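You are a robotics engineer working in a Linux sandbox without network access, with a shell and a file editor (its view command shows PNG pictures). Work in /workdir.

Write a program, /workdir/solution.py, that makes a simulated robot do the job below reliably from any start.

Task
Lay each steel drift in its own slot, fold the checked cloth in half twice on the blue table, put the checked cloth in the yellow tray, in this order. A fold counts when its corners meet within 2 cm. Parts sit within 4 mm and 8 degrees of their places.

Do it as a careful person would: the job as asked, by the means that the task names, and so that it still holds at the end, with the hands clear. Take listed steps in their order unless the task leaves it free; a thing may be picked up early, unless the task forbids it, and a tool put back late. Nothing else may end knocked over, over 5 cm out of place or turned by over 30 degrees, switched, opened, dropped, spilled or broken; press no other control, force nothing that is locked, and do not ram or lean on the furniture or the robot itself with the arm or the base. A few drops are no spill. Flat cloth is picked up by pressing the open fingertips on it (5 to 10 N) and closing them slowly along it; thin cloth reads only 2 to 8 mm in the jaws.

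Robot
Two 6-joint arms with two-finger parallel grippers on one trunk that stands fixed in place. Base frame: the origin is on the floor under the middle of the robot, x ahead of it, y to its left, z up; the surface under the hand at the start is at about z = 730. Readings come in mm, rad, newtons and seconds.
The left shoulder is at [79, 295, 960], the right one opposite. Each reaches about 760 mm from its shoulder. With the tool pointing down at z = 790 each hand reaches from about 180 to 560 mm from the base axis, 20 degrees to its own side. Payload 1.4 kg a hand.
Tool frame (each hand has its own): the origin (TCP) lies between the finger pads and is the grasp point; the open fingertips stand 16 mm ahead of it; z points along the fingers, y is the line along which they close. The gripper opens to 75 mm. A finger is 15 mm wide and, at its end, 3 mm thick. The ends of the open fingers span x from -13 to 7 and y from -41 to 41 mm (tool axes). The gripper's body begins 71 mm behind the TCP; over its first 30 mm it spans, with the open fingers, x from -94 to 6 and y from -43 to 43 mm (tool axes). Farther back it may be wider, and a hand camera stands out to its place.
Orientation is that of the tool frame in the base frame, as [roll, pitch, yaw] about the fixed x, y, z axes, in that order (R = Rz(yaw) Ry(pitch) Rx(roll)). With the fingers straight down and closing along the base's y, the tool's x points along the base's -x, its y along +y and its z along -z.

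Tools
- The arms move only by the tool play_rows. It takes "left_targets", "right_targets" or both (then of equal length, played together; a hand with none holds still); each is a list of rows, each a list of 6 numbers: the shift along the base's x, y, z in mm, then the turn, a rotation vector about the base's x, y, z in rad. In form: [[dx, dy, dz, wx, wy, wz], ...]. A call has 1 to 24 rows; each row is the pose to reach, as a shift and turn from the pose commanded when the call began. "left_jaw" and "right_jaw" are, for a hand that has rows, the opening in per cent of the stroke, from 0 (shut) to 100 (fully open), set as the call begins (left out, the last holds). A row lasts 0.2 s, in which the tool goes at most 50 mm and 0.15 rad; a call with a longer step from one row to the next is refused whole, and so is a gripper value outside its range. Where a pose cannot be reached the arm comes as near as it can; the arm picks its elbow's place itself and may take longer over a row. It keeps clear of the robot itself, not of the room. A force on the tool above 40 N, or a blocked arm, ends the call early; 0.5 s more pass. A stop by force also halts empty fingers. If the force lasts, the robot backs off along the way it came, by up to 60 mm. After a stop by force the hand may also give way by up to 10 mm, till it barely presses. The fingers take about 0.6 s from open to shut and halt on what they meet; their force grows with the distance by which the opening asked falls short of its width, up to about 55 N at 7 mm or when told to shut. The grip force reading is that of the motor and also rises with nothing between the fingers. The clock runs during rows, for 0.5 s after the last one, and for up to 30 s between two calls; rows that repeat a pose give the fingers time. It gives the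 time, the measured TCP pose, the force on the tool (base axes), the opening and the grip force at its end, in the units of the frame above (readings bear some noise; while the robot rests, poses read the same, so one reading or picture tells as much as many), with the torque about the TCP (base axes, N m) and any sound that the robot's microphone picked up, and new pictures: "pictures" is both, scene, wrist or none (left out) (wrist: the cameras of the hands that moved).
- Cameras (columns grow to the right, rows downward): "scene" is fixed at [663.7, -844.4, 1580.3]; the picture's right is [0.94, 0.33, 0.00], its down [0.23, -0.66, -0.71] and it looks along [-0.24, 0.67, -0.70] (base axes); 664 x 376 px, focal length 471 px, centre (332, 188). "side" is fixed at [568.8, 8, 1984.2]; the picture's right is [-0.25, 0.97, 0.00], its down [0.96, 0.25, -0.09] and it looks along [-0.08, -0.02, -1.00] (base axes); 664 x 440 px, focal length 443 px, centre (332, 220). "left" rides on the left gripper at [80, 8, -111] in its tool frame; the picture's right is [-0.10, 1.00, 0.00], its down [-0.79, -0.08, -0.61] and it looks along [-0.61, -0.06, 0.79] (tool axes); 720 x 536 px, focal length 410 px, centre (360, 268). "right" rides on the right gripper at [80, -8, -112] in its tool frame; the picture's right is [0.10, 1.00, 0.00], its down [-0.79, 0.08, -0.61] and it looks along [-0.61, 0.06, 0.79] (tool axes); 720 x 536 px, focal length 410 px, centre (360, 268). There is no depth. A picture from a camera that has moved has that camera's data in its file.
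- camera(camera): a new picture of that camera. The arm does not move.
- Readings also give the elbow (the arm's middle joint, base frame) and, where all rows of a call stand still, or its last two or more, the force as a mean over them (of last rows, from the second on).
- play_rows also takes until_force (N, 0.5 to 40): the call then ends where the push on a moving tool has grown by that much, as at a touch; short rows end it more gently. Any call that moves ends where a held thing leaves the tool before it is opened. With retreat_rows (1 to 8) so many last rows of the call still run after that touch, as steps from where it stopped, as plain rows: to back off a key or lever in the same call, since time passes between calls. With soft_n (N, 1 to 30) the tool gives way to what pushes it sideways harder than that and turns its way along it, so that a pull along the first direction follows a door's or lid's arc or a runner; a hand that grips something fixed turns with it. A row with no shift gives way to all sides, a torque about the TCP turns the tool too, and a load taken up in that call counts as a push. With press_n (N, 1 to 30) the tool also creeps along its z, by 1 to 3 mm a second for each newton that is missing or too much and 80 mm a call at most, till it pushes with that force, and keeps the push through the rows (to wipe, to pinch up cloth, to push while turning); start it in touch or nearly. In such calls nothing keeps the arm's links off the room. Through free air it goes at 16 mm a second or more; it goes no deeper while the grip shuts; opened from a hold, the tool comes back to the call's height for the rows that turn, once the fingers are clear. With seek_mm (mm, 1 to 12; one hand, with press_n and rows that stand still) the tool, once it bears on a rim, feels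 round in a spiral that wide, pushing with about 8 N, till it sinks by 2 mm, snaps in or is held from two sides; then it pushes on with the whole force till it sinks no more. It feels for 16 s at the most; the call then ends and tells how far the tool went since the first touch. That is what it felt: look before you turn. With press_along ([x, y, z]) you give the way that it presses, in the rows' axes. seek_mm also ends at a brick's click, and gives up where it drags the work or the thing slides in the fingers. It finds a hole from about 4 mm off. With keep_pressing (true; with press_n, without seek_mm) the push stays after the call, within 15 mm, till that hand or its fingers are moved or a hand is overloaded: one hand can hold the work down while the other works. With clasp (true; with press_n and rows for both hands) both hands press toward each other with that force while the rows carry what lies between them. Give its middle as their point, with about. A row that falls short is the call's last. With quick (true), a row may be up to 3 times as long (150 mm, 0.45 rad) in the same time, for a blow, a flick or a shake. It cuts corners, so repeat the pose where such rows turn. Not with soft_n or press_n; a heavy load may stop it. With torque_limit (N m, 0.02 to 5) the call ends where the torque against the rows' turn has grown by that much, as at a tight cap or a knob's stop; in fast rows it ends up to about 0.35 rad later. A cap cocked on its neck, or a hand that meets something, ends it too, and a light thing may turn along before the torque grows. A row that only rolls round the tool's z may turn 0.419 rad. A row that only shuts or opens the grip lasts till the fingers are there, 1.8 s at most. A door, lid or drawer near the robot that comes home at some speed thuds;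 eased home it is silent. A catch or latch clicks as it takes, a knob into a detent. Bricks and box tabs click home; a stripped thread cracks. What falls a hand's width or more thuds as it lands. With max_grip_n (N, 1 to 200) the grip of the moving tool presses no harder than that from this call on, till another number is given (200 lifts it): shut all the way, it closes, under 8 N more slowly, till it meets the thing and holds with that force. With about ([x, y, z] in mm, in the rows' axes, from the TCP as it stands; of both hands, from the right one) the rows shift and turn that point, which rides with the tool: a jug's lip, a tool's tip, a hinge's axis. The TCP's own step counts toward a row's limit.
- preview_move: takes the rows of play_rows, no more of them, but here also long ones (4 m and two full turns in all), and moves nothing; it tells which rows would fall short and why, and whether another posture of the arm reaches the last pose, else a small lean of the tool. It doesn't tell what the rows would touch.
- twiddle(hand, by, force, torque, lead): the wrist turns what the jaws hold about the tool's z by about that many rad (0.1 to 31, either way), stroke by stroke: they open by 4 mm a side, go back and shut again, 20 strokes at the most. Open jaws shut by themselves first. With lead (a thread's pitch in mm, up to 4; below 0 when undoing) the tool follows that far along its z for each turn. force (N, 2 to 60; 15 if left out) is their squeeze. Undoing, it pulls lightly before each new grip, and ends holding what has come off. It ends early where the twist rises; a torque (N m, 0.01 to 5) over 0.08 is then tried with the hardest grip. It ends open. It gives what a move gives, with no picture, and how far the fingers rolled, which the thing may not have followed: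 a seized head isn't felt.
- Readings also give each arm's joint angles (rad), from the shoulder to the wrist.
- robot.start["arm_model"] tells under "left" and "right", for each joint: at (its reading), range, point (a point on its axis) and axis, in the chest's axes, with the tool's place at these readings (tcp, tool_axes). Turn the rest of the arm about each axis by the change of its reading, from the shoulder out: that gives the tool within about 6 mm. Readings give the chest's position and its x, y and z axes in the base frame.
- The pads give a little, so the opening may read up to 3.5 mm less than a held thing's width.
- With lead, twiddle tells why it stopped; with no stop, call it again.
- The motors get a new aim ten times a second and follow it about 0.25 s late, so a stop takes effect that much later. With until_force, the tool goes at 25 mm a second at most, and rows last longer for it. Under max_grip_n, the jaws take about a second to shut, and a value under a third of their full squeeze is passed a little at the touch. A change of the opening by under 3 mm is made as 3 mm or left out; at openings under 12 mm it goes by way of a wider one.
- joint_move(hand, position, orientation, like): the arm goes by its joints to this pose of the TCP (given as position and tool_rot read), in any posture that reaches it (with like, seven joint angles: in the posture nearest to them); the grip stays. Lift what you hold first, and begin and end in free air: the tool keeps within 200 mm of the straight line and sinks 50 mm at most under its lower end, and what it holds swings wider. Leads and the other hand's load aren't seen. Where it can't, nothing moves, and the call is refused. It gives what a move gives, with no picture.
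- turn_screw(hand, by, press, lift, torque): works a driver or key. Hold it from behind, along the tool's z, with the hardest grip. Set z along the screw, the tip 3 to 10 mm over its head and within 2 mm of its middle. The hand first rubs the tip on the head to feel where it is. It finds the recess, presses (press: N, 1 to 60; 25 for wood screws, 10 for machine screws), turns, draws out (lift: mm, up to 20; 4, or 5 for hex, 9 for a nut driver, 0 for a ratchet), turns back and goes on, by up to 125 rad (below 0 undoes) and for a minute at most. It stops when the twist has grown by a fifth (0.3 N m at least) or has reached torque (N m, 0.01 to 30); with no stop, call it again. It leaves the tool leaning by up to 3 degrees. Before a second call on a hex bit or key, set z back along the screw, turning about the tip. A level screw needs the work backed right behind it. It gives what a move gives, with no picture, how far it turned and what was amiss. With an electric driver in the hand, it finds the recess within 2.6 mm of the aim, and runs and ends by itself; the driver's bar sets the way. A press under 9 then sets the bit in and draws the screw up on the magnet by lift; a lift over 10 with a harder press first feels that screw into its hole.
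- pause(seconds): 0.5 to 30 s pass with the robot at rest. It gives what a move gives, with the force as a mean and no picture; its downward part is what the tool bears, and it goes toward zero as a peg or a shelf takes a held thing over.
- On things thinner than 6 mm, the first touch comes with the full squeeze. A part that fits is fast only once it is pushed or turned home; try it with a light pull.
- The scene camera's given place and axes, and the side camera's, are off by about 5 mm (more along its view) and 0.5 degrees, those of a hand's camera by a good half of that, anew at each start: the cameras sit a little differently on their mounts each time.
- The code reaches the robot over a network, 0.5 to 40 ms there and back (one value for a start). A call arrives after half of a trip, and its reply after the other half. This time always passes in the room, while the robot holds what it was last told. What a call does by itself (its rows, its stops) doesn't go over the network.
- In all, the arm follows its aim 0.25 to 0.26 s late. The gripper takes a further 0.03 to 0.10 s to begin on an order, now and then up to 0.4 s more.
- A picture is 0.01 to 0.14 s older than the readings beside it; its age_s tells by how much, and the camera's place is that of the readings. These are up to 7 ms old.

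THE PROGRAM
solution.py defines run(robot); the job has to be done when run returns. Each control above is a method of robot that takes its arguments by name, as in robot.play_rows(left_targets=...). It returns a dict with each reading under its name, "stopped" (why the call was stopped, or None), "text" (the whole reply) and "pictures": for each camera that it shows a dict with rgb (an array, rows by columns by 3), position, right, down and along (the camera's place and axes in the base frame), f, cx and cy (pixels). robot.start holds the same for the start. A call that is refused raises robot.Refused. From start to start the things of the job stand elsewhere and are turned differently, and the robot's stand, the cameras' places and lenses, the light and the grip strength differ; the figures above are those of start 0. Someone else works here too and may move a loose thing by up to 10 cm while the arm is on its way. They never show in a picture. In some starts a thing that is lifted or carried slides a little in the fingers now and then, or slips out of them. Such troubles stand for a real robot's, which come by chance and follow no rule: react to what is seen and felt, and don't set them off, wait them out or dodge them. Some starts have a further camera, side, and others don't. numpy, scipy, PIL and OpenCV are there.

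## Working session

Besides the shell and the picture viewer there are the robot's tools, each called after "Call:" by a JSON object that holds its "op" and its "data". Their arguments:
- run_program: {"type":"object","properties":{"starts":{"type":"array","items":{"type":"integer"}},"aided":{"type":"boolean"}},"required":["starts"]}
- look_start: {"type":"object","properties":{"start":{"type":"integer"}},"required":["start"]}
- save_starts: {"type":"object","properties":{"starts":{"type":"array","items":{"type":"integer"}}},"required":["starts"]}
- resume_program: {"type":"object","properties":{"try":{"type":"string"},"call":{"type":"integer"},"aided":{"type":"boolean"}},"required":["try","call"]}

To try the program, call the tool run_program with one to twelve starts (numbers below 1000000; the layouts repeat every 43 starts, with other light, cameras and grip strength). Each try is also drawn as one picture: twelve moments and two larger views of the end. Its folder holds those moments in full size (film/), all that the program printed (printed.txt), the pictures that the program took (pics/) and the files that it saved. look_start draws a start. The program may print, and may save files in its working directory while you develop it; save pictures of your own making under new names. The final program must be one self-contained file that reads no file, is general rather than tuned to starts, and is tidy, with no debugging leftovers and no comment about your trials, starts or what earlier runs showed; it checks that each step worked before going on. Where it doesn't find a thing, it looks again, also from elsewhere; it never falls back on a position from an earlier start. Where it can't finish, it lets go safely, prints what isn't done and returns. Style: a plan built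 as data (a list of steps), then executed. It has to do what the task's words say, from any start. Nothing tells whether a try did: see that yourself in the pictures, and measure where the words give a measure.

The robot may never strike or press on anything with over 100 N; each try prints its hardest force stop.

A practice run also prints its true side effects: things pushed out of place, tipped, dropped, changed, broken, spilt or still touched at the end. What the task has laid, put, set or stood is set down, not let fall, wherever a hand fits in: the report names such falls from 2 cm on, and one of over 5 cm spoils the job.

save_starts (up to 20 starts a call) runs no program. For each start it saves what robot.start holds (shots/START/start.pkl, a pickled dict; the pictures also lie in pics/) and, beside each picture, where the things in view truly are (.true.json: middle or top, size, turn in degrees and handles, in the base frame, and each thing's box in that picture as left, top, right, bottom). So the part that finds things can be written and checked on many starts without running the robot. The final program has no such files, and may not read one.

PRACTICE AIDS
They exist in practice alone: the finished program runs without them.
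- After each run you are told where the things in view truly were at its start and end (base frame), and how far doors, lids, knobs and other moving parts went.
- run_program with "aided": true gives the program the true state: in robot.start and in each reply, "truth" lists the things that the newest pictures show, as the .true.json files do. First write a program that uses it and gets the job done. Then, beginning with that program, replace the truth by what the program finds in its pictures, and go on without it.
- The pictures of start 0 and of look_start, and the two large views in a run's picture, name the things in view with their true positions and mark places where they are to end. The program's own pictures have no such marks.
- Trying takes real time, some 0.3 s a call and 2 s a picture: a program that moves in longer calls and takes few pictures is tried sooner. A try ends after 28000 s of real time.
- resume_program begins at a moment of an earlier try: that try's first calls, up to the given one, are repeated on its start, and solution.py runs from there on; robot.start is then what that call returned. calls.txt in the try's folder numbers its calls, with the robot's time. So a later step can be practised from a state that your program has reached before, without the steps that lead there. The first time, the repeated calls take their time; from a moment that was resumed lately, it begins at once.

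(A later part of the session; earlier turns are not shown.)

```bash
cd /workdir; cat src/30_arm.py; cat src/40_survey.py
```

```text
# ---------------------------------------------------------------- the arms

STROKE = 75.0
TIP = np.array([0.0, 0.0, 16.0])
FINGER = np.array([[-49.3, 1.89, -34.87], [-5.2, -0.4, 15.4], [5.42, 0.43, 15.76], [6.21, 2.39, 15.83],
                   [6.49, 7.14, -11.96], [7.23, 23.52, -52.97], [4.9, 23.6, -61.3]])
HAND = np.array([[x, y, z] for y in (-1, 1) for x, y, z in (
    (0, 42 * y, 16), (5, 55 * y, -58), (-94, 46 * y, -71), (-94, 46 * y, -110), (100, 32 * y, -100),
    (100, 32 * y, -135), (-85, 38 * y, -200), (-5, 38 * y, -200))])
JOINTS = [0, 1, 3, 4, 5, 6]
JOINT_PLAY = np.array([0.003, 0.011, 0.006, 0.004, 0.004, 0.004])
WIGGLE = np.array([0.5, 1.2, -1.2, 0.7, 0.7, 0.7])
JOINT_STIFFNESS = np.array([75.0, 75.0, 75.0, 15.0, 15.0, 15.0]) * 1000


def hand_pose(p, yaw=0.0, tilt=0.0):
    """Fingers down, closing across the heading yaw, their tips swung along it by tilt."""
    return Pose(p, rot(UP * yaw) @ rot([0, -tilt, 0]) @ np.diag([-1.0, 1.0, -1.0]))


def tips_at(p, yaw=0.0, tilt=0.0):
    pose = hand_pose(p, yaw, tilt)
    return pose.shifted(-pose.R @ TIP)


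PARKED = {"left": hand_pose([250, 340, 930]), "right": hand_pose([205, -275, 930], 1.35)}


def finger(side, opening):
    return (FINGER + [0, opening / 2, 0]) * [1, side, 1]


def cross_matrix(v):
    return np.array([[0, -v[2], v[1]], [v[2], 0, -v[0]], [-v[1], v[0], 0]])


class Arm:
    """One arm. Its poses are true ones, in the table's frame: the readings are corrected
    by a model of the joints' errors that is learnt from the hand camera's pictures."""

    def __init__(self, name, start):
        self.name, self.side = name, 1 if name == "left" else -1
        model = start["arm_model"][name]
        chest = Pose(start["chest position"], np.array(start["chest axes"]).T)
        self.rest, self.limits = np.array(model["at"])[JOINTS], np.array(model["range"])[JOINTS].T
        self.points, self.axes = chest(model["point"])[JOINTS], unit(np.array(model["axis"])[JOINTS] @ chest.R.T)
        u, _, vt = np.linalg.svd(np.array(model["tool_axes"]).T)
        self.tool = chest * Pose(model["tcp"], u @ vt)
        self.fixes, self.finger_fits, self.load = [], [], 0.0
        self.learn()
        self.take(start)
        self.aim, self.aim_known = self.read, True
        self.drawn_mount = self.mount = self.read.inv() * View(start["pictures"][name]).pose

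    def take(self, reply):
        self.read = Pose(reply[self.name + "_position"],
                         Rotation.from_euler("xyz", reply[self.name + "_tool_rot"]).as_matrix())
        self.q = self.solve(self.read, np.array(reply[self.name + "_joint angles"])[JOINTS])[0]
        self.opening = reply[self.name + "_gripper_width"]
        self.force = np.array(reply[self.name + "_ft_force"])

    def forward(self, q):
        """The tool's pose as it would be read, and its Jacobian."""
        link, points, axes = Pose(np.zeros(3), np.eye(3)), [], []
        for point, axis, angle in zip(self.points, self.axes, q - self.rest):
            points.append(link(point))
            axes.append(link.R @ axis)
            turn = rot(axis * angle)
            link = link * Pose(point - turn @ point, turn)
        tool = link * self.tool
        return tool, np.vstack([np.cross(axes, tool.p - points).T, np.transpose(axes)])

    def solve(self, pose, q, correct=False):
        scale = np.array([1, 1, 1, 200, 200, 200])
        for _ in range(25):
            tool, jac = self.forward(q)
            miss = (tool.moved(self.error(q)) if correct else tool).step_to(pose) * scale
            if norm(miss) < 0.03:
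                break
            jac = jac * scale[:, None]
            step = np.linalg.solve(jac.T @ jac + 30 * np.eye(6), jac.T @ miss)
            q = q + step * min(1, 0.5 / abs(step).max())
            q[2] = max(q[2], 0.1)
        return q, norm(miss)

    def joints_for(self, pose, bend=0.3):
        """Joint readings that truly give this pose, or None if it is out of reach."""
        swing = heading(pose.p - self.points[0])
        twist = wrap(swing - heading(pose.R[:, 1]) + np.pi / 2)
        guess = np.array([-self.side * swing, 0.7, 1.3, 1.1, np.pi / 2, -self.side * twist])
        q, miss = self.solve(pose, guess, True)
        inside = (q > self.limits[0] + 0.05).all() and (q < self.limits[1] - 0.05).all()
        return q if miss < 1 and inside and q[2] > bend and self.gap_to_body(q) > min(20 + 45 * bend, 34) else None

    def gap_to_body(self, q):
        """How far camera and gripper keep off the arm's own foot and the beam that it stands on."""
        points = [[ahead, across, back] for across in (-38, 38) for ahead, back in ((0, 10), (0, -50), (0, -110), (-66, -66))]
        x, y, z = self.forward(q)[0](points + [[80, 8 * self.side, -111]]).T
        beam = np.hypot(np.maximum(x - 160, 0), np.maximum(abs(z - 815) - 20, 0))
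        foot = np.hypot(x - self.points[0][0], y - self.points[0][1]) - 65 + np.maximum(z - 1000, 0)
        return min(beam.min(), foot.min())

    def bend(self, q, force):
        """How much farther the soft joints must be told to go for the tool to push with this force."""
        return self.forward(q)[1][:3].T @ (force + UP * self.load) / JOINT_STIFFNESS

    def error_terms(self, q):
        """Unit causes of error: those that hold everywhere, and those near this posture only."""
        tool, jac = self.forward(q)
        frame = np.eye(6)
        frame[:3, 3:] = -cross_matrix(tool.p - [500, 0, TABLE])
        growth = np.r_[tool.p - [500, 0, TABLE], 0, 0, 0][:, None]
        return np.hstack([0.04 * jac, 0.04 * jac * jac[2] / 500, frame * [12, 12, 3, 0.006, 0.006, 0.012],
                          0.01 * growth, np.kron(np.diag([2, 0.006]), tool.R)]), 0.003 * jac

    @staticmethod
    def nearness(a, b):
        return np.exp(-((a[:, None] - b[None]) ** 2).sum(2) / 0.6)

    def learn(self):
        """Fit the errors to the pictures so far, as a Gaussian process."""
        fixes = self.fixes[:8] + self.fixes[8:][-24:]
        self.known = np.array([q for q, _, _ in fixes]).reshape(-1, 6)
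        self.wide, self.near = np.zeros((0, 25)), np.zeros((0, 6))
        errors, noise = np.zeros((len(fixes), 6)), np.zeros((6 * len(fixes),) * 2)
        for i, (q, camera, covariance) in enumerate(fixes):
            wide, near = self.error_terms(q)
            self.wide, self.near = np.vstack([self.wide, wide]), np.vstack([self.near, near])
            tool = camera * self.mount.inv()
            errors[i] = self.forward(q)[0].step_to(tool)
            lever = np.eye(6)
            lever[:3, 3:] = -cross_matrix(tool.p - camera.p)
            noise[6 * i:6 * i + 6, 6 * i:6 * i + 6] = (4 * lever @ covariance @ lever.T
                                                       + np.diag([0.4] * 3 + [0.0015] * 3) ** 2)
        local = np.kron(self.nearness(self.known, self.known), np.ones((6, 6))) * (self.near @ self.near.T)
        self.weights = np.linalg.solve(self.wide @ self.wide.T + local + noise, errors.ravel())

    def error(self, q):
        wide, near = self.error_terms(q)
        local = np.repeat(self.nearness(q[None], self.known)[0], 6) * self.weights
        return wide @ (self.wide.T @ self.weights) + near @ (self.near.T @ local)

    @property
    def pose(self):
        return self.read.moved(self.error(self.q))

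    def view(self, picture):
        """This hand's picture, with the gripper marked as hidden."""
        view = View(picture).seen_from(self.mount)
        for side in (-1, 1):
            fill(view.hidden, view.project(np.vstack([finger(side, self.opening),
                                                      [[-45, side * (self.opening / 2 + 30), -62]]])))
        fill(view.hidden, view.project([[x, y, z] for x, z in ((7, -66), (-60, -37), (7, -100))
                                        for y in (-75, 75)]))
        view.hidden = cv2.dilate(view.hidden, disk(4))
        return view.seen_from(self.pose * self.mount)

    def find_mount(self, view):
        """Find how the camera sits on the hand, from the outline of the open fingers."""
        edges, polarity = [], []
        for side in (-1, 1):
            corners = finger(side, self.opening)
            for a, b, count in zip(corners, corners[1:], (4, 1, 1, 3, 4)):
                edges += list(pieces(a, b, norm(b - a) / count))
                polarity += [-side] * count
        edges = np.array(edges)

        def mount(x):
            return self.drawn_mount * Pose(x[:3], rot(x[3:]))

        step, _, _, found = fit_edges(view, lambda x: (edges, np.array(polarity)),
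                                      lambda x, e: view.seen_from(mount(x)).project(e),
                                      [2.5, 2.5, 6] + [0.005] * 3)
        if np.percentile(found, 25) > 0.4:
            self.finger_fits.append(step)
            self.mount = mount(np.median(self.finger_fits, axis=0))


class Rig:
    """The robot: moves its arms in true coordinates and takes located pictures."""

    def __init__(self, robot):
        self.robot = robot
        self.left, self.right = self.arms = [Arm(name, robot.start) for name in ("left", "right")]
        self.table, self.pictures = None, {}

    def play(self, paths, jaw=None, **options):
        """Play poses (as read) for each arm, leaving out any that it falls short of. Returns why it stopped, or None."""
        count = max(len(path) for path in paths.values())
        queue = [{arm: path[min(i, len(path) - 1)] for arm, path in paths.items()} for i in range(count)]
        skip = 1
        while queue:
            steps = {arm: arm.aim.step_to(pose) for arm, pose in queue[0].items()}
            longest = max(max(norm(step[:3]) / 48, norm(step[3:]) / 0.145) for step in steps.values())
            parts = int(longest / (3 if options.get("quick") else 1)) + 1
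            rows = [{arm: arm.aim.moved(step * k / parts) for arm, step in steps.items()} for k in range(1, parts)]
            bridge = len(rows)
            rows = (rows + queue)[:24]
            call = {}
            for arm in paths:
                call[arm.name + "_targets"] = [arm.aim.step_to(row[arm]).tolist() for row in rows]
                arm.aim = rows[-1][arm]
                if jaw is not None:
                    call[arm.name + "_jaw"] = float(np.clip(100 * jaw / STROKE, 0, 100))
            reply = self.robot.play_rows(**call, **options)
            self.pictures = reply["pictures"]
            short = re.search(r"out of reach.*?row (\d+)", reply["text"])
            for arm in self.arms:
                arm.take(reply)
                if reply["stopped"] or short:
                    arm.aim, arm.aim_known = arm.read if arm in paths else arm.aim, False
            if reply["stopped"]:
                return reply["stopped"]
            queue = queue[max((int(short[1]) if short else len(rows)) - bridge, skip):]
            skip = 2 * skip if short else 1
        return None

    def move(self, goals, pace=35.0, hold=0, force=0.0, **options):
        """Take each arm through its list of true poses, all in step, at pace mm a row, pushing with force."""
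        stops = {}
        for arm, poses in goals.items():
            joints = [arm.joints_for(pose, 0.15) for pose in poses]
            if any(q is None for q in joints):
                raise Trouble(f"a pose is out of the {arm.name} arm's reach")
            stops[arm] = [arm.solve(arm.aim, arm.q)[0]]
            lag = stops[arm][0] - arm.q - arm.bend(arm.q, force)
            for before, q in zip([arm.q] + joints, joints):
                way = np.sign(q - before)
                keep = (abs(q - before) < 0.0015) | ((abs(q - before) < 0.05) & (lag * way > JOINT_PLAY))
                lag = np.where(keep, lag, way * JOINT_PLAY)
                stops[arm].append(q + lag + arm.bend(q, force))
        paths = {arm: [] for arm in goals}
        for leg in range(len(stops[arm]) - 1):
            def between(arm, t):
                return arm.forward(stops[arm][leg] * (1 - t) + stops[arm][leg + 1] * t)[0]

            count = 1
            for arm in goals:
                poses = [between(arm, t) for t in np.linspace(0, 1, 5)]
                steps = np.array([a.step_to(b) for a, b in zip(poses, poses[1:])])
                count = max(count, 4 * norm(steps[:, :3]).max() / pace, 4 * norm(steps[:, 3:]).max() / max(0.13, pace / 380))
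            for arm in goals:
                paths[arm] += [between(arm, t) for t in np.linspace(0, 1, int(np.ceil(count)) + 1)[1:]]
        return self.play({arm: path + path[-1:] * hold for arm, path in paths.items()}, **options)

    def press(self, goals, force, rows=4, **options):
        """Push at these poses with this force: a vector, or one for each arm."""
        paths, forces = {}, force if isinstance(force, dict) else dict.fromkeys(goals, force)
        for arm, pose in goals.items():
            force = forces[arm]
            q = arm.joints_for(pose, 0.15)
            if q is None:
                raise Trouble(f"a pose is out of the {arm.name} arm's reach")
            friction = JOINT_PLAY * np.clip((arm.bend(q, force) - arm.bend(q, 0)) / 0.01, -1, 1)
            start, end = arm.solve(arm.aim, arm.q)[0], q + arm.bend(q, force) + friction
            paths[arm] = [arm.forward(start + (end - start) * t)[0] for t in np.arange(1, rows + 1) / rows]
        return self.play({arm: path + path[-1:] for arm, path in paths.items()}, **options)

    def overhang(self, pose):
        """How far the hand at this pose is too near the far wall and the left one."""
        return np.maximum(pose(HAND)[:, :2].max(0) - self.table.far_corner + [22, 18], 0)

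    def reaches(self, arm, *poses, bend=0.55):
        return all(not self.overhang(pose).any() and arm.joints_for(pose, bend) is not None for pose in poses)

    def way(self, arm, start, a, goal):
        """Poses from start (joints a) to goal that keep the fingers near the straight line and the hand off the walls."""
        b = arm.joints_for(goal, 0.15)
        if b is None:
            raise Trouble(f"a pose is out of the {arm.name} arm's reach")
        poses = []
        for t in np.linspace(0, 1, int(max(norm(goal.p - start.p) / 60, abs(b - a).max() / 0.35)) + 2)[1:-1]:
            q = a + (b - a) * t
            swung = arm.forward(q)[0].moved(arm.error(q))
            straight = Pose(start.p + (goal.p - start.p) * t, swung.R)
            choices = [straight, Pose(at(swung.p, straight.p[2]), swung.R)]
            choices += [straight.shifted([out, 0, 0]) for out in (20, 40, 60, 90)]
            choices = [pose.shifted(-at(self.overhang(pose), 0)) for pose in choices]
            poses += [pose for pose in choices if arm.joints_for(pose, 0.2) is not None][:1]
        return poses + [goal], b

    def travel(self, arm, *stops, **options):
        poses, q = [arm.pose], arm.q
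        for stop in stops:
            leg, q = self.way(arm, poses[-1], q, stop)
            poses += leg
        return self.move({arm: poses[1:]}, **options)

    def settle(self, goals, within=1.0, tries=3):
        """Work against the joints' friction till each arm is at its goal."""
        for _ in range(tries):
            misses = {arm: arm.pose.step_to(goal) for arm, goal in goals.items()}
            off = {arm: [goals[arm]] for arm, miss in misses.items()
                   if norm(miss[:3]) > within or norm(miss[3:]) > 0.01 * within}
            if not off:
                return
            self.move(off, hold=1)

    def stay(self, arms, rows, **options):
        return self.play({arm: [arm.aim] * rows for arm in arms}, **options)

    def find_aim(self, *arms):
        """A stop leaves an arm commanded to some pose near its reading: come to that from both sides to learn it."""
        arms, readings = [arm for arm in arms if not arm.aim_known], []
        for way in (0.03, -0.03) * bool(arms):
            self.play({arm: [arm.forward(arm.solve(arm.aim, arm.q)[0] + way * WIGGLE)[0]] * 2 + [arm.aim] * 3 for arm in arms})
            readings.append([arm.q for arm in arms])
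        for arm, joints in zip(arms, zip(*readings)):
            dbg('aim', arm.name, arm.aim.step_to(arm.forward(np.mean(joints, 0))[0]) * DEG)
            arm.aim, arm.aim_known = arm.forward(np.mean(joints, 0))[0], True

    def put_down(self, arm):
        """Lower whatever this hand holds till it rests, let go and rise."""
        if 1 < arm.opening < 25:
            depth = max(arm.pose(TIP)[2] - TABLE - 2, 1)
            self.play({arm: [arm.aim.shifted(-UP * down) for down in np.linspace(0, depth, int(depth / 10) + 2)[1:]]},
                      until_force=12)
            arm.load = 0.0
            self.stay([arm], 4, jaw=35)
            self.play({arm: [arm.aim.shifted(UP * rise) for rise in (15, 35, 60)]})

    def park(self, *arms):
        self.move({arm: [PARKED[arm.name]] for arm in arms})
        self.find_aim(*arms)

    def scene(self):
        view = View(self.robot.camera(camera="scene")["pictures"]["scene"])
        return view.seen_from(self.table.eye) if self.table else view

    def snap(self, arm):
        self.stay([arm], 1, pictures="wrist")
        return arm.view(self.pictures[arm.name])

    def look(self, arm):
        """A picture of this hand's camera, located against the table where that shows."""
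        view = self.snap(arm)
        if arm.opening > 70 and len(arm.finger_fits) < 5:
            arm.find_mount(view)
            view = arm.view(self.pictures[arm.name])
        return self.place(arm, arm.q, view)

    def look_at(self, arm, target, focus, yaws=(0.0, -0.5, 0.5, -1.0, 1.0)):
        """Look with the target at the point focus of the tool's frame. None if no such pose is in reach."""
        for tilts in ((0.1, 0.0, 0.2, -0.1), (0.3, -0.2, 0.4, -0.3, 0.5)):
            for yaw in yaws:
                for tilt in tilts:
                    pose = hand_pose(target, yaw, tilt)
                    pose = pose.shifted(-pose.R @ focus)
                    if self.reaches(arm, pose):
                        self.travel(arm, pose, jaw=STROKE)
                        self.find_aim(arm)
                        return self.look(arm)
        return None

    def place(self, arm, q, view):
        rough = len(arm.fixes) < 3
        fix = self.table.locate(view, [30] * 3 + [0.08] * 3 if rough else [6] * 3 + [0.02] * 3)
        if rough and fix and fix.agreement < 0.9:
            fix = self.table.locate(view.seen_from(fix.pose), [30] * 3 + [0.08] * 3)
        view.fix = fix if fix and fix.agreement > 0.82 else None
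        if view.fix:
            arm.fixes.append((q, fix.pose, fix.covariance))
            arm.learn()
            view.pose = arm.forward(q)[0].moved(arm.error(q)) * arm.mount
        return view


# ---------------------------------------------------------------- getting to know the arms

def calibrate(rig):
    """Map the table, then let both hands look at it from several sides to learn their true poses."""
    rig.park(*rig.arms)
    scene = rig.scene()
    table = rig.table = Table(scene)
    near, middle = table.near_corner[0], table.far_corner[1] - TABLE_SIZE[1] / 2
    looks = {rig.left: [(500, 250, 900, 0.0, 0.2), (near + 90, middle + 230, 880, 0.0, 0.0),
                        (near + 170, middle + 400, 880, -0.9, 0.0), (near + 190, middle + 130, 880, 0.9, 0.0),
                        (560, 200, 820, -0.3, 0.4)],
             rig.right: [(500, -250, 900, 0.0, 0.2), (400, 0, 880, 0.9, 0.0), (380, -230, 860, 1.8, 0.0),
                         (560, -130, 820, 0.3, 0.4)]}
    taken = []
    for arm, places in looks.items():
        for *p, yaw, tilt in places:
            pose = hand_pose(p, yaw, tilt)
            if arm.joints_for(pose) is not None:
                rig.move({arm: [pose]}, jaw=STROKE)
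                taken.append((arm, arm.q, rig.look(arm)))
        rig.park(arm)
    for _ in range(3):
        tilt = sum((view.fix.scene_tilt for _, _, view in taken if view.fix), np.eye(2, 3) / 0.01 ** 2)
        scene.pose = scene.pose.moved(np.r_[0, 0, 0, 2 * np.linalg.solve(tilt[:, :2], tilt[:, 2]), 0])
        rig.table = Table(scene)
        for arm in rig.arms:
            arm.fixes = []
        for arm, q, view in sorted(taken, key=lambda look: look[2].fix is None):
            if not view.fix and arm.fixes:
                view.pose = arm.forward(q)[0].moved(arm.error(q)) * arm.mount
            rig.place(arm, q, view)
    for arm in rig.arms:
        if len(arm.fixes) < 2:
            raise Trouble(f"the {arm.name} hand's camera cannot find the table")
    return [view for arm, _, view in taken if arm is rig.left]
```

```bash
cd /workdir; cat src/50_board.py src/60_cloth.py; cat dev/x2_lean.py; cat dev/res.py; cat dev/x1.py; cat mkfull.sh
```

```text
# ---------------------------------------------------------------- finding the board and the drifts

Drift = namedtuple("Drift", "name length pin slot")
DRIFTS = [Drift("tiny", 62, 2.5, -96), Drift("stubby", 84, 3.3, -48), Drift("short", 106, 4.1, 0),
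          Drift("medium", 128, 5.1, 48), Drift("long", 150, 5.7, 96)]
HEX_CORNER, HEX_FLAT, PIN_LENGTH = 9.24, 8.0, 24.2
SLOT_FLOOR, SLOT_DEPTH = TABLE + 16.0, 8.0
BOARD_SIZE = np.array([168.0, 227.0])


def brackets():
    """The edges and the solid blocks of the brackets that form the slots, in the board's frame."""
    edges, blocks = [], []
    for drift in DRIFTS:
        end = drift.length / 2 + 1.4
        plan = np.array([(18, -14), (end + 4, -14), (end + 4, 14), (18, 14),
                         (18, 10), (end, 10), (end, -10), (18, -10)])
        for side in (-1, 1):
            low, high = (np.c_[plan * [side, 1] + [0, drift.slot], np.full(8, z)] for z in (0, SLOT_DEPTH))
            for k in range(8):
                edges += [*pieces(low[k - 1], low[k], 14), *pieces(high[k - 1], high[k], 14), [low[k], high[k]]]
            blocks += [np.vstack([low[k], high[k]]) for k in ([0, 1, 6, 7], [1, 2, 5, 6], [2, 3, 4, 5])]
    return np.array(edges), np.array(blocks)


BRACKET_EDGES, BRACKET_BLOCKS = brackets()


def spot_board(table, scene):
    """The board's rough pose: where a fixed picture best matches the pattern of its brackets."""
    light = sample(scene.log.mean(2), scene.project(PLAN_VIEW + np.float32([0, 0, SLOT_FLOOR + 6 - TABLE])))
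    light = light - blur(light, 4)
    best = (0.0, None)
    for yaw in np.radians(np.arange(-180, 180, 3)):
        pattern = np.zeros((141, 141), np.float32)
        for block in flat_pose([0, 0, 0], yaw)(BRACKET_BLOCKS):
            fill(pattern, block[:, 1::-1] / CELL + 70)
        match = cv2.matchTemplate(light, blur(pattern, 1) - blur(pattern, 4), cv2.TM_CCOEFF_NORMED)
        _, score, _, cell = cv2.minMaxLoc(match * table.top[70:-70, 70:-70])
        if score > best[0]:
            best = (score, flat_pose(at(point_of(np.add(cell, 70)), SLOT_FLOOR), yaw))
    return best


def fit_board(view, board, sigma, hidden=None):
    """Shift and turn the camera till the brackets fit. Returns its pose, the covariance and the contrast."""
    edges, blocks = board(BRACKET_EDGES), board(BRACKET_BLOCKS)

    def outline(x):
        seen = view.seen_from(view.pose.moved(x))
        solid = view.blank()
        for block in seen.project(blocks):
            fill(solid, block)
        segments = seen.project(edges)
        inner, outer = (sample(solid.astype(np.float32), segments.mean(1) + side * normals(segments))
                        for side in (1.8, -1.8))
        use = (abs(inner - outer) > 0.95) & seen.shows(edges, hidden).all(1)
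        use &= norm(segments[:, 1] - segments[:, 0]) > 4
        return edges[use], (inner - outer)[use]

    step, covariance, _, found = fit_edges(view, outline, lambda x, e: view.seen_from(view.pose.moved(x)).project(e),
                                           sigma)
    return view.pose.moved(step), covariance, found.mean() if len(found) > 25 else 0.0


def drift_corners(drift):
    """Rings of six corners along the drift; its x axis points to the pin."""
    half, turn = drift.length / 2, np.arange(6) * np.pi / 3
    rings = [(-half, 0.75), (3 - half, 1), (half - PIN_LENGTH - 6, 1), (half - PIN_LENGTH, 0.65)]
    return np.array([np.c_[np.full(6, x), HEX_CORNER * scale * np.cos(turn), HEX_CORNER * scale * np.sin(turn)]
                     for x, scale in rings])


def drift_edges(drift, eye):
    """The edges of a drift that show from the point eye, given in its own frame."""
    rings, half = drift_corners(drift), drift.length / 2
    outward = np.cross(np.roll(rings[:-1], -1, 1) - rings[:-1], rings[1:] - rings[:-1])
    front = np.vstack([[eye[0] < -half] * 6, ((eye - rings[:-1]) * outward).sum(2) > 0,
                       [eye[0] > half - PIN_LENGTH] * 6])
    edges = [[rings[i, k], rings[i, (k + 1) % 6]] for i in range(4) for k in range(6) if front[i:i + 2, k].any()]
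    for i in range(3):
        for k in range(6):
            if front[i + 1, k] or front[i + 1, k - 1]:
                edges += list(pieces(rings[i, k], rings[i + 1, k], 14))
    turn = np.arctan2(eye[2], eye[1]) + np.arange(-2, 7) * np.pi / 4
    tip = np.c_[np.full(9, half), drift.pin * np.cos(turn), drift.pin * np.sin(turn)]
    for k in (0, 4):
        edges += list(pieces(tip[k] - [PIN_LENGTH - 3, 0, 0], tip[k], 11))
    return np.array(edges + [tip[k:k + 2] for k in range(8 if eye[0] > half else 4)])


def cover(view, drift, pose, mask):
    """Paint a drift's outline into a mask of this picture."""
    rings = drift_corners(drift)
    return fill(mask, view.project(pose(np.vstack([*rings, rings[3] + [PIN_LENGTH, 0, 0]]))))


Sighting = namedtuple("Sighting", "drift pose contrast evidence")


def fit_drift(view, drift, pose, sigma, search=1.0, above=0.0):
    """Fit a drift near this pose, by its edges above a height; sigma is for shifts and turns along its own axes."""
    def placed(x):
        return pose * Pose(x[:3], rot(x[3:]))

    def outline(x):
        edges = drift_edges(drift, placed(x).inv()(view.pose.p))
        edges = edges[(view.shows(placed(x)(edges)) & (placed(x)(edges)[..., 2] > above)).all(1)]
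        return edges, np.zeros(len(edges))

    step, _, edges, found = fit_edges(view, outline, lambda x, e: view.project(placed(x)(e)), sigma, search=search)
    if len(edges) < 10:
        return Sighting(drift, pose, 0.0, 0.0)
    along, half = edges[..., 0].mean(1), drift.length / 2
    parts = [along < 3.5 - half, (along > 3.5 - half) & (along < half - 31), abs(along - half + 27) < 4,
             along > half - 22]
    contrast = np.mean([found[part].mean() for part in parts if part.sum() > 2] or [0.0])
    return Sighting(drift, placed(step), contrast, norm(edges[:, 1] - edges[:, 0]) @ (found - 0.35))


def spot_bars(views, allowed, z):
    """Places in the plan view where these pictures show long parallel edges, as (pose, length), best first."""
    points = PLAN_VIEW + np.float32([0, 0, z - TABLE])
    flow, count = np.zeros(allowed.shape, np.complex64), np.zeros(allowed.shape, np.float32)
    for view in views:
        ray = points - view.pose.p
        shown = view.shows(points) & (-ray[..., 2] > 0.55 * norm(ray)) & allowed
        shown = cv2.erode(shown.astype(np.uint8), disk(1)) * (ray[..., 2] / norm(ray)) ** 4
        down, right = np.gradient(view.log - blur(view.log, 2.5), axis=(0, 1))
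        uu, uv, vv = (sample(blur((a * b).mean(2), 1.2), view.project(points))
                      for a, b in ((right, right), (right, down), (down, down)))
        u, v = np.moveaxis(np.add(*(np.gradient(view.project(points), axis=k) * 1j ** k for k in (0, 1))), 2, 0)
        slope = 2 * (uu * u * u + 2 * uv * u * v + vv * v * v) / (abs(u) ** 2 + abs(v) ** 2 + 1e-9)
        flow += shown * slope / (abs(slope) + 0.018 ** 2)
        count += shown
    if not count.any():
        return
    cells = np.argwhere(count)[:, ::-1]
    middle, size = (cells.min(0) + cells.max(0)) / 2, int(norm(np.ptp(cells, axis=0))) + 2
    flow /= np.maximum(count, 1e-6)
    cost = np.where(count, 0.2, 0.05)
    for _ in range(20):
        best = (8.0, None, None)
        for yaw in np.radians(np.arange(0, 180, 5)):
            turn = rot(UP * -yaw)[:2, :2]
            back = np.c_[turn, middle - turn @ [size / 2, size / 2]]
            gain = cv2.warpAffine((-(flow * np.exp(-2j * yaw)).real - cost).astype(np.float32), back, (size, size),
                                  flags=cv2.WARP_INVERSE_MAP | cv2.INTER_LINEAR)
            for drift in DRIFTS:
                _, score, _, cell = cv2.minMaxLoc(cv2.boxFilter(gain, -1, (9, int(drift.length / CELL) | 1),
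                                                                normalize=False))
                if score > best[0]:
                    best = (score, flat_pose(at(point_of(back @ [*cell, 1]), z), yaw), drift.length)
        if best[1] is None:
            return
        yield best[1:]
        taken = (abs(best[1].inv()(points)[..., :2]) < [best[2] / 2 + 12, 22]).all(2)
        flow[taken], cost[taken] = 0, 0.6


def identify(view, bar, length, drifts):
    """The drift, and its way round, that fits this bar best; None if none fits."""
    loose = [0.3, 0.01, 0.003] if bar.p[2] < TABLE + HEX_FLAT + 2 else [3, 0.2, 0.08]
    tries = [fit_drift(view, drift, bar * flat_pose([0, 0, 0], turn),
                       [7 + abs(drift.length - length) / 4, 3.5, *loose, 0.04])
             for drift in drifts if abs(drift.length - length) < 50 for turn in (0, np.pi)]
    seen = max(tries, key=lambda sighting: sighting.evidence, default=None)
    return seen if seen and seen.contrast > 0.46 and seen.evidence > 0.55 * seen.drift.length else None


def resting_poses(drift):
    """How a drift can lie at its slot: flat, with its butt up on a bracket, or with its pin up on one."""
    half, poses = drift.length / 2, []
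    for shift in (0, -3, 3, -13, 13, -24, 24):
        pivot = np.array([half - 30 if shift < 0 else -half, 0, -HEX_FLAT])
        slope = 7 / (drift.length - 30) if shift < 0 else -np.sign(shift) * drift.pin / (drift.length - shift)
        poses.append(Pose(pivot + [shift, 0, 0], rot([0, slope, 0])) * Pose(-pivot, np.eye(3)))
    return poses


# ---------------------------------------------------------------- the cloth

CLOTH = 317.0
TRAY, TRAY_RIM, TRAY_FLOOR = 222.0, 30.0, 4.0


def plan_colours(table, view, z=TABLE + 1):
    """The picture as a plan view, in log colours measured from those of the bare table, and where it shows anything."""
    points = PLAN_VIEW + np.float32([0, 0, z - TABLE])
    colours, shown = sample(view.log, view.project(points)), view.shows(points)
    shown &= view.pose.p[2] - z > 0.4 * norm(points - view.pose.p)
    bare = shown & (table.weight > 0)
    usual = np.percentile(warmth(colours[bare]), 50) if bare.any() else 0
    bare &= warmth(colours) <= usual + 0.3
    colours = colours - np.median(colours[bare if bare.any() else shown], 0)
    return np.moveaxis(colours * shown[..., None], 2, 0), shown & (colours.max(2) > -0.55)


def largest(mask, worth):
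    count, labels = cv2.connectedComponents(mask.astype(np.uint8))
    sums = np.bincount(labels.ravel(), (worth * mask).ravel(), count)
    return (labels == sums.argmax()) & (sums.max() > 0)


def cloth_marks(table, view, z=TABLE + 1):
    """Where a picture shows cloth colours, where red checks, and where anything but the dark hands."""
    (red, green, blue), shown = plan_colours(table, view, z)
    checks = red - green > 0.38
    bright = cv2.morphologyEx((2 * red - 2 * green + blue > 0.36).astype(np.uint8), cv2.MORPH_OPEN, disk(1))
    mask = cv2.morphologyEx((bright | checks) & table.holds(PLAN_VIEW, -5), cv2.MORPH_CLOSE, disk(5))
    mask = cv2.morphologyEx(mask, cv2.MORPH_OPEN, disk(2))
    return mask > 0, checks, shown


def cloth_mask(table, *views, z=TABLE + 1):
    """The ground that the cloth covers: some picture shows cloth there, and none shows anything else."""
    cloth, checks, shown = np.moveaxis([cloth_marks(table, view, z) for view in views], 1, 0)
    mask = cloth.any(0) & ~(shown & ~cloth).any(0)
    return largest(cv2.morphologyEx(mask.astype(np.uint8), cv2.MORPH_OPEN, disk(3)), checks.any(0))


def outline_of(mask):
    contours = cv2.findContours(mask.astype(np.uint8), cv2.RETR_EXTERNAL, cv2.CHAIN_APPROX_NONE)[0]
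    return point_of(max(contours, key=len)[:, 0])


def four_corners(outline):
    """Corners of a four-sided outline: near right, far right, far left, near left."""
    box = cv2.boxPoints(cv2.minAreaRect(outline.astype(np.float32))).astype(float)
    box = box[np.argsort(np.arctan2(*(box - box.mean(0)).T[::-1]))]
    box = np.roll(box, -unit(np.roll(box, -1, 0) - box)[:, 0].argmax(), 0)
    lines = []
    for a, b in zip(box, np.roll(box, -1, 0)):
        along = unit(b - a)
        out = np.array([along[1], -along[0]])
        t, depth = (outline - a) @ along / norm(b - a), (a - outline) @ out
        side = np.vstack([outline[(abs(t - 0.5) < 0.4) & (depth < 35)], a, b])
        vx, vy, x, y = cv2.fitLine(side.astype(np.float32), cv2.DIST_HUBER, 0, 0.01, 0.01).ravel()
        lines.append([-vy, vx, vx * y - vy * x])
    lines = np.array(lines)
    corners = np.array([np.linalg.lstsq(lines[[i - 1, i], :2], lines[[i - 1, i], 2], rcond=None)[0] for i in range(4)])
    return corners if norm(corners - box).max() < 50 else box


Patch = namedtuple("Patch", "centre yaw size filling")


def patch_of(mask):
    """The rectangle that a mask shows, or None; its yaw is within 45 degrees of straight ahead."""
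    if mask.sum() * CELL ** 2 < 5000:
        return None
    c = four_corners(outline_of(mask))
    ahead, left = (c[1] - c[0] + c[2] - c[3]) / 2, (c[3] - c[0] + c[2] - c[1]) / 2
    yaw = heading(unit(ahead) * norm(ahead) + [left[1], -left[0]])
    return Patch(c.mean(0), yaw, np.array([norm(ahead), norm(left)]), mask.sum() * CELL ** 2 / norm(ahead) / norm(left))


def resembles(patch, size, within):
    return bool(patch) and abs(patch.size - size).max() < within and patch.filling > 0.9


def plan_points(patch, points):
    return flat_pose(at(patch.centre, 0), patch.yaw)(np.c_[points, np.zeros(len(points))])[:, :2]


def gap_to(patch, points):
    """How far the nearest of these points lies outside the rectangle."""
    local = (np.asarray(points)[:, :2] - patch.centre) @ rot(UP * patch.yaw)[:2, :2]
    return (abs(local) - patch.size / 2).max(1).min()


def rim_of(patch):
    corners = np.array([[-1, -1], [1, -1], [1, 1], [-1, 1], [-1, -1]]) * patch.size / 2
    return plan_points(patch, np.vstack([np.linspace(a, b, 20) for a, b in zip(corners, corners[1:])]))


def tray_in(table, scene, *views):
    """The square that fits the yellow in these pictures best, or None. The scene counts least: furniture may hide the tray."""
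    votes = 0.0
    for view in (scene,) + views:
        (_, green, blue), shown = plan_colours(table, view, TABLE + TRAY_RIM)
        yellow = cv2.morphologyEx((green - blue > 0.55).astype(np.uint8), cv2.MORPH_CLOSE, disk(3)) > 0
        votes = votes + np.where(yellow, *([0.5, -0.1] if view is scene else [1, -1])) * shown * table.holds(PLAN_VIEW, -20)
    offsets, fits = np.dstack(np.meshgrid(*[np.arange(-450, 450, CELL)] * 2)), []
    for yaw in np.arange(-0.78, 0.78, 0.02):
        points = table.near_corner + [290, 200] + offsets @ rot(UP * yaw)[:2, :2].T
        score = cv2.blur(sample(np.float32(votes), cell_of(points)), (round(TRAY / CELL),) * 2)
        fits.append(Patch(points.reshape(-1, 2)[score.argmax()], yaw, np.array([TRAY, TRAY]), score.max()))
    tray = max(fits, key=lambda fit: fit.filling)
    return tray if tray.filling > 0.05 else None
def resume_job(R, run, step, last=99):
    rig = load_rig(R, f'/workdir/runs/{run}/step{step}.pkl'); plan = plan_for(rig); C = _LAUNDRY[-1]
    l = [l for l in open(f'/workdir/runs/{run}/dbg.txt') if ' board [' in l][-1]; open('dbg.txt', 'a').write(l)
    v = np.array(re.findall(r'[-\d.]+', l.split('board')[1]), float); C.bench.board = flat_pose(v[:3], v[3])
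    C.tray, C.cloth = [s and Patch(*s) for s in pickle.load(open(f'/workdir/runs/{run}/state{step}.pkl', 'rb'))]
    try:
        for i, (aim, f, *a) in list(enumerate(plan))[step + 1:last]: f(*a); dbg('step', i, aim)
    except Exception as e: dbg('T FAILED', repr(e)); dbg(traceback.format_exc())
    print(*[l.replace(' T ', ' ')[:300] for l in DBG if ' T ' in l], sep=' | ')
_LAUNDRY = []; _linit = Laundry.__init__
def _li(s, *a): _linit(s, *a); _LAUNDRY.append(s)
Laundry.__init__ = _li
P = dict(roll=(7, 16))
def take2(self, packet):
    rig, arm = self.rig, self.rig.right
    way, lean, span = {arm: side_track(packet, 1)}, 0.96, 50
    ahead, rise = span / 2 * np.cos(lean), (span / 2 + 3) * np.sin(lean)
    tr = way[arm]
    def tip(): return min((arm.pose(TIP + [0, k * (arm.opening / 2 + 2.4), 0]) for k in (-1, 1)), key=lambda p: p[2])
    def note(tag):
        T = REC[0].truth['checked cloth']; c = np.array(T['own_corners']); p = tip()
        dbg('T', tag, arm.opening, f"{(p[:2] - tr.start) @ toward(tr.way):.0f}/{p[2] - TABLE:.1f}", 'c', *[int((p[:2] - tr.start) @ toward(tr.way)) for p in c], int(T['top_z'] - 730))
    rig.travel(arm, self.poses(way, -25, 90, 0.3, True)[arm], jaw=span, max_grip_n=200)
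    self.go(way, (ahead - 25, rise + 35, lean, True), (ahead - 22, rise + 8, lean, True), hold=1)
    rig.settle(self.poses(way, ahead - 22, rise + 8, lean, True), 1.5, 2)
    if P['roll']:
        h, d = P['roll']
        self.go(way, (ahead - 10, rise + h, lean, True), (ahead + d, rise + h, lean, True), pace=8, hold=1); note('rolled')
        self.go(way, (ahead - 22, rise + 8, lean, True), hold=1); note('back')
    rig.press(self.poses(way, ahead - 22, rise, lean, True), -2 * UP); floor = tip()[2]; note('touch')
    self.go(way, (ahead - 16, rise + 2, lean, True), hold=1); note('')
    for along in (-9, -2, 5, 12, 19):
        p = tip(); shift = at((along - (p[:2] - tr.start) @ toward(tr.way)) * toward(tr.way), 0.8 * (floor + 1.3 - p[2]))
        rig.play({arm: [arm.aim.shifted(shift)] * 2}, until_force=12); note('')
    rig.press(self.poses(under_hands(way), 4 - ahead, 6, lean, True), -2 * UP, jaw=0, max_grip_n=60)
    rig.stay([arm], 3); note('shut')
    way = under_hands(way)
    self.go(way, (0, 25, lean, True), (-5, 65, 0.8, True), pace=12, hold=1); note('lifted')
def go(R):
    Laundry.take_fold = take2; Laundry.pinch_fold = lambda *a: 1 / 0
    resume_job(R, which(R, '10[348]_*'), 15)
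def which(R, pattern):
    import glob
    T = {t['name']: t for t in R.start['truth']}; c = np.array(T['checked cloth']['own_corners'])
    for d in sorted(glob.glob(f'/workdir/runs/{pattern}')):
        try: s = pickle.load(open(d + '/state15.pkl', 'rb')); n = [int(l.split()[0]) for l in open(d + '/dbg.txt') if ' step ' in l and 'turn the folded' in l][0]
        except Exception: continue
        L = [l for l in open(d + '/dbg.txt')]
        if norm(s[1][0] - c.mean(0)[:2]) > 150: continue
        log = pickle.load(open(d + '/log.pkl', 'rb')); o = log[n][2]
        c2 = np.array([t for t in o['truth'] if t['name'] == 'checked cloth'][0]['own_corners'])
        if abs(c - c2).max() < 2.5: return d.split('/')[-1]
def resume_job(R, run, step, last=99):
    rig = load_rig(R, f'/workdir/runs/{run}/step{step}.pkl'); plan = plan_for(rig); C = _LAUNDRY[-1]
    l = [l for l in open(f'/workdir/runs/{run}/dbg.txt') if ' board [' in l][-1]; open('dbg.txt', 'a').write(l)
    v = np.array(re.findall(r'[-\d.]+', l.split('board')[1]), float); C.bench.board = flat_pose(v[:3], v[3])
    C.tray, C.cloth = [s and Patch(*s) for s in pickle.load(open(f'/workdir/runs/{run}/state{step}.pkl', 'rb'))]
    try:
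        for i, (aim, f, *a) in list(enumerate(plan))[step + 1:last]: f(*a); dbg('step', i, aim)
    except Exception as e: dbg('T FAILED', repr(e), traceback.format_exc())
    print(*[l.replace(' T ', ' ')[:300] for l in DBG if ' T ' in l], sep=' | ')
_LAUNDRY = []; _linit = Laundry.__init__
def _li(s, *a): _linit(s, *a); _LAUNDRY.append(s)
Laundry.__init__ = _li
SKIP = range(2, 12)
_sf = Laundry.second_fold
def _second(s):
    global DOUBLE_HEM
    k = ticket('a') % 2; DOUBLE_HEM = DOUBLE_HEM._replace(force=(11, 7)[k]); dbg('T var', DOUBLE_HEM.force); _sf(s)
Laundry.second_fold = _second
#!/bin/bash
# development build: final code with its hooks
cd /workdir; cat src/[1-9]*.py dev/full.py dev/rec.py dev/full2.py $1 > solution.py; python3 -m py_compile solution.py
```

```bash
cd /workdir; grep -h "T scoop" runs/10[48]_*/dbg.txt | head -60; cat dev/t91.py; cat dev/full.py dev/rec.py dev/full2.py | head -150
```

```text
61 T scoop 46 46 jaws 2.3 2.3 behind 0.06
99 T scoop 47 45 jaws 3.8 6.3 behind 0.0
53 T scoop 44 44 jaws 2.5 2.8 behind 0.0
90 T scoop 48 46 jaws 4.5 5.0 behind 0.0
116 T scoop 46 46 jaws 4.2 7.8 behind 0.0
55 T scoop 44 45 jaws 2.5 2.5 behind 0.0
92 T scoop 48 44 jaws 4.2 6.5 behind 0.0
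56 T scoop 44 45 jaws 2.3 2.3 behind 0.0
92 T scoop 45 45 jaws 3.5 4.7 behind 0.0
118 T scoop 45 45 jaws 3.5 7.0 behind 0.0
56 T scoop 48 45 jaws 2.8 2.3 behind 0.0
94 T scoop 47 44 jaws 3.5 4.8 behind 0.0
120 T scoop 46 42 jaws 3.2 4.8 behind 0.0
146 T scoop 47 45 jaws 3.7 5.5 behind 0.0
54 T scoop 46 45 jaws 2.4 2.4 behind 0.0
96 T scoop 48 48 jaws 6.5 6.1 behind 0.0
54 T scoop 45 44 jaws 2.5 2.5 behind 0.0
92 T scoop 45 45 jaws 3.6 5.0 behind 0.0
118 T scoop 45 45 jaws 3.6 6.2 behind 0.0
55 T scoop 45 44 jaws 2.2 2.2 behind 0.0
92 T scoop 48 45 jaws 3.3 6.7 behind 0.0
56 T scoop 46 48 jaws 2.2 2.5 behind 0.05
94 T scoop 46 45 jaws 5.8 6.8 behind 0.0
56 T scoop 47 47 jaws 2.4 2.4 behind 0.0
93 T scoop 48 46 jaws 4.0 6.0 behind 0.0
56 T scoop 46 43 jaws 2.5 2.5 behind 0.01
94 T scoop 46 44 jaws 3.6 5.0 behind 0.0
118 T scoop 45 44 jaws 6.1 6.8 behind 0.0
54 T scoop 44 47 jaws 2.5 2.5 behind 0.0
91 T scoop 45 45 jaws 5.3 6.2 behind 0.0
172 T scoop 47 45 jaws 2.3 2.3 behind 0.0
210 T scoop 47 46 jaws 3.9 5.1 behind 0.0
237 T scoop 48 45 jaws 3.9 6.6 behind 0.0
197 T scoop 47 44 jaws 2.4 2.4 behind 0.0
234 T scoop 49 46 jaws 5.0 6.4 behind 0.0
166 T scoop 47 44 jaws 2.8 2.5 behind 0.0
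204 T scoop 48 45 jaws 4.2 4.8 behind 0.0
231 T scoop 49 43 jaws 4.2 7.0 behind 0.0
183 T scoop 48 44 jaws 2.3 2.9 behind 0.0
222 T scoop 49 47 jaws 6.3 6.3 behind 0.0
242 T scoop 44 46 jaws 2.4 2.4 behind 0.0
280 T scoop 47 46 jaws 4.0 6.0 behind 0.0
172 T scoop 45 44 jaws 2.3 2.9 behind 0.0
210 T scoop 48 45 jaws 4.2 5.5 behind 0.0
import glob,re,numpy as np
rows=[]
for d in sorted(glob.glob('runs/10[01348]_*')):
    L=open(d+'/dbg.txt').read().split('\n'); run=int(d[5:8])
    f=[i for i,l in enumerate(L) if ' T fold2' in l]
    if not f: continue
    f=f[0]; s=max(i for i in range(f) if ' T scoop' in L[i]); v=[float(x) for x in re.findall(r'-?[\d.]+',L[s].split('scoop')[1])]
    tl,tr,jl,jr=v[:4]
    if jr<5.3: continue
    b=[l for l in L[s:f] if ' bottom ' in l][-1]; drag=float(re.findall(r'-?[\d.]+',b.split('bottom')[1])[0])
    P=lambda tag:np.array([[float(x) for x in w.split(',')] for w in [l for l in L[s:f] if f' t {tag} ' in l][-1].split()[3:7]])
    c=np.array([[float(x) for x in w.split(',')] for w in L[f].split()[3:6]])
    yaw=float([l for l in L[f:] if ' cloth [' in l][0].split(']')[1].split()[0]); u=np.array([np.cos(yaw),np.sin(yaw)]); w=np.array([-u[1],u[0]])
    spare=2 if run>=104 else -3
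    sp,la,pi,op=[P(t) for t in('spread','landed','pinned','opened')]
    r=[run,int(d.split('start')[1]),spare,tr,jl,jr,drag,(la[3]-sp[3])[:2]@u,(pi[2]-pi[3])[:2]@u,(op[2]-op[3])[:2]@u,c[1,:2]@u,c[2,:2]@u,c[1,:2]@w,c[2,:2]@w,c[0,:2]@u,c[0,:2]@w]
    rows.append(r); print(*[f'{x:5.1f}' if isinstance(x,float) else f'{x:4d}' for x in r])
R=np.array(rows); print('run start spare taken jl jr seen_drag true_drag pinned opened c1 c2 c1side c2side c0')
for name,y in(('c1',R[:,10]),('c2',R[:,11])):
    m=R[:,0]>=101
    A=np.c_[np.ones(len(R)),R[:,2],R[:,3]-45,R[:,4]>5.2,R[:,6]][m]; k=np.linalg.lstsq(A,y[m],rcond=None)[0]; print(name,k.round(2),'sd',(y[m]-A@k).std().round(1),'raw',y[R[:,0]>=104].mean().round(1),y[R[:,0]>=104].std().round(1))
import traceback
job = run


import pickle, time
np.set_printoptions(suppress=True, precision=2, linewidth=200)
class Rec:
    def __init__(s, robot):
        s.r = robot; s.start = robot.start; s.Refused = robot.Refused; s.log = [('start', {}, robot.start)]; s.truth = {}; s.note(robot.start)
    def note(s, o):
        for t in o.get('truth') or []: s.truth[t['name']] = t
        s.last = o
    def __getattr__(s, name):
        def f(**k):
            o = getattr(s.r, name)(**k); s.log.append((name, k, o)); s.note(o)
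            odd = o.get('stopped') or ('REACH' if 'out of reach' in o['text'] and 'out of reach' not in s.log[-2][2]['text'] else None)
            if odd:
                dbg('odd', odd[:110]); s.odd = vars(s).get('odd', 0) + 1
                if s.odd < 4: print(' ', len(s.log) - 1, odd.replace('stopped in row', '')[:62])
            return o
        return f
    def save(s): pickle.dump(s.log, open('log.pkl', 'wb'))
    @property
    def n(s): return len(s.log) - 1
DEG = np.array([1, 1, 1, 57.3, 57.3, 57.3])
import os
def dump_rig(rig, name='rig.pkl'):
    def enc(o):
        if isinstance(o, Pose): return ('Pose', o.p, o.R)
        if isinstance(o, (list, tuple)): return [enc(x) for x in o]
        return o
    pickle.dump([{k: enc(v) for k, v in vars(o).items()} for o in rig.arms + [rig.table]], open(name, 'wb'))
def load_rig(R, path):
    def dec(o):
        if isinstance(o, tuple): return Pose(*o[1:])
        if isinstance(o, list): return [dec(x) for x in o]
        return o
    objs = [object.__new__(c) for c in (Arm, Arm, Table)]
    for o, d in zip(objs, pickle.load(open(path, 'rb'))): vars(o).update({k: dec(v) for k, v in d.items()})
    for o in objs[:2]: o.aim_known = getattr(o, 'aim_known', True)
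    rig = object.__new__(Rig); rig.robot = R; rig.left, rig.right = rig.arms = objs[:2]; rig.table = objs[2]; rig.pictures = {}
    return rig
def ticket(name):
    for i in range(1000):
        try: os.mkdir(f'/workdir/dev/tickets/{name}_{i}'); return i
        except FileExistsError: pass
def run(robot):
    R = Rec(robot)
    try: go(R)
    finally: R.save()
DBG = []
def dbg(*a):
    DBG.append(' '.join(str(np.round(x, 2) if isinstance(x, (float, np.floating)) else np.round(x, 1) if isinstance(x, np.ndarray) else x) for x in (REC[0].n if REC else 0,) + a))
    open('dbg.txt', 'a').write(DBG[-1] + '\n')
REC = []
def run(robot):
    R = Rec(robot); REC.append(R)
    try: go(R)
    finally: R.save()

def truth(tag, rig, pictures='both'):
    R = REC[0]
    if not R.truth: return
    rig.stay(rig.arms, 1, pictures=pictures); t = R.truth['checked cloth']; c = np.array(t['own_corners'])
    dbg('T', tag, ' '.join(','.join(str(int(v)) for v in p) for p in np.r_[c[:1] - [0, 0, 731], c[1:] - at(c[0], 731)]), 'top', t.get('top_z'), 'pairs', int(norm(c[0] - c[3])), int(norm(c[1] - c[2])), 'all', int(norm(c[:, None] - c).max()), 'jaws', *[a.opening for a in rig.arms])
def resume(R, run, name):
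    rig = load_rig(R, f'/workdir/runs/{run}/{name}.pkl'); l = [l for l in open(f'/workdir/runs/{run}/dbg.txt') if ' board ' in l][0]
    v = np.array(re.findall(r'[-\d.]+', l.split('board')[1]), float); R.truth.setdefault('x', 0)
    open('dbg.txt', 'a').write(l); return rig, Laundry(rig, flat_pose(v[:3], v[3]))
def corners(rig, N, t):
    rig.stay(rig.arms, 1, pictures='scene'); c = np.array(REC[0].truth['checked cloth']['own_corners']) - at(N, 731)
    return (c @ rot(UP * t)).round().astype(int)
def catch_up(rig, run, first, last):
    log = pickle.load(open(f'/workdir/runs/{run}/log.pkl', 'rb'))
    for n, k, o in log[first + 1:last + 1]:
        if n != 'play_rows': continue
        for a in rig.arms:
            a.take(o)
            if a.name + '_targets' in k: a.aim = a.read if o['stopped'] or 'out of reach' in o['text'] else a.aim.moved(np.array(k[a.name + '_targets'][-1]))

def which(R, pattern):
    import glob
    for d in sorted(glob.glob(f'/workdir/runs/{pattern}')):
        log = pickle.load(open(d + '/log.pkl', 'rb'))
        if any(abs(o.get('time_s', -9) - R.start['time_s']) < .3 and norm(np.subtract(o.get('right_position', 0), R.start['right_position'])) < .6 for _, _, o in log): return d.split('/')[-1]

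def truth(tag, rig, pictures='both'):
    R = REC[0]
    if not R.truth: return
    rig.stay(rig.arms, 1, pictures=pictures); t = R.truth['checked cloth']; c = np.array(t['own_corners'])
    rel = lambda v: ','.join(str(int(x)) for x in v); worst = int(norm(c[:, None] - c).max())
    if tag in ('fold1', 'hanging'): dbg('T', tag, 'L', rel(c[3] - c[0]), 'R', rel(c[2] - c[1]), 'top', int(t['top_z'] - 730), 'jaws', *[a.opening for a in rig.arms])
    elif tag in ('fold2', 'end'): dbg('T', tag, *[rel((c[i] - c[1])[:2]) for i in (2, 3, 0)], 'ALL', worst, 'top', int(t['top_z'] - 730))
    else: dbg('t', tag, *[rel(p - [0, 0, 731]) for p in c], 'jaws', *[a.opening for a in rig.arms])
def cloth_job(rig, C, first=0, last=3):
    import traceback
    try:
        for i, (step, tag) in list(enumerate(((C.first_fold, 'fold1'), (C.second_fold, 'fold2'), (C.put_away, 'end'))))[first:last]:
            step(); rig.park(*rig.arms); truth(tag, rig); dump_rig(rig, f'rig{i + 3}.pkl')
    except Exception as e: dbg('T', 'FAILED', repr(e)); open('dbg.txt', 'a').write(traceback.format_exc())
    print(*[l for l in DBG if ' T ' in l], sep='\n')

def truth(tag, rig, pictures=None):
    R = REC[0]
    if not R.truth: return
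    if pictures and tag != 'landed': rig.stay(rig.arms, 1, pictures=pictures)
    t = R.truth['checked cloth']; c = np.array(t['own_corners'])
    rel = lambda v: ','.join(str(int(x)) for x in v); worst = int(norm(c[:, None] - c).max())

    if tag == 'fold1': dbg('T', tag, 'L', rel(c[0] - c[3]), 'R', rel(c[1] - c[2]), 'top', int(t['top_z'] - 730))
    elif tag in ('fold2', 'end'): dbg('T', tag, *[rel(c[i] - c[3]) for i in (0, 1, 2)], 'XY', int(norm((c[:, None] - c)[..., :2]).max()), 'ALL', worst, 'top', int(t['top_z'] - 730))
    else: dbg('t', tag, *[rel(p - [0, 0, 731]) for p in c], 'jaws', *[a.opening for a in rig.arms])

def cloth_job(rig, C, first=0, last=6):
    import traceback
    try:
        for i, step in list(enumerate((C.square_up, C.first_fold, C.turn_strip, C.second_fold, C.turn_packet, C.put_away)))[first:last]:
            step(); rig.park(*rig.arms); dump_rig(rig, f'step{i + 1}.pkl'); dbg('step', i + 1, 'tray', *(C.tray or ()))
    except Exception as e: dbg('T', 'FAILED', repr(e)); open('dbg.txt', 'a').write(traceback.format_exc())
    print(*[l.replace(' T ', ' ') for l in DBG if ' T ' in l], sep=' | ')
_plan_for = plan_for
def plan_for(rig):
    plan = _plan_for(rig); C = plan[-2][1].__self__; out = []
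    def wrapd(i, f):
        def g(*a):
            f(*a)
            if i >= 12: dump_rig(rig, f'step{i}.pkl'); pickle.dump((C.tray and tuple(C.tray), C.cloth and tuple(C.cloth)), open(f'state{i}.pkl', 'wb'))
            if i == 1: dbg('board', C.bench.board.p, C.bench.board.yaw)
        return g
    return [(s[0], wrapd(i, s[1]), *s[2:]) for i, s in enumerate(plan) if i not in SKIP]
SKIP = ()
def go(R):
    job(R)
    print(*[l.replace(' T ', ' ')[:300] for l in DBG if ' T ' in l], sep=' | ')
```

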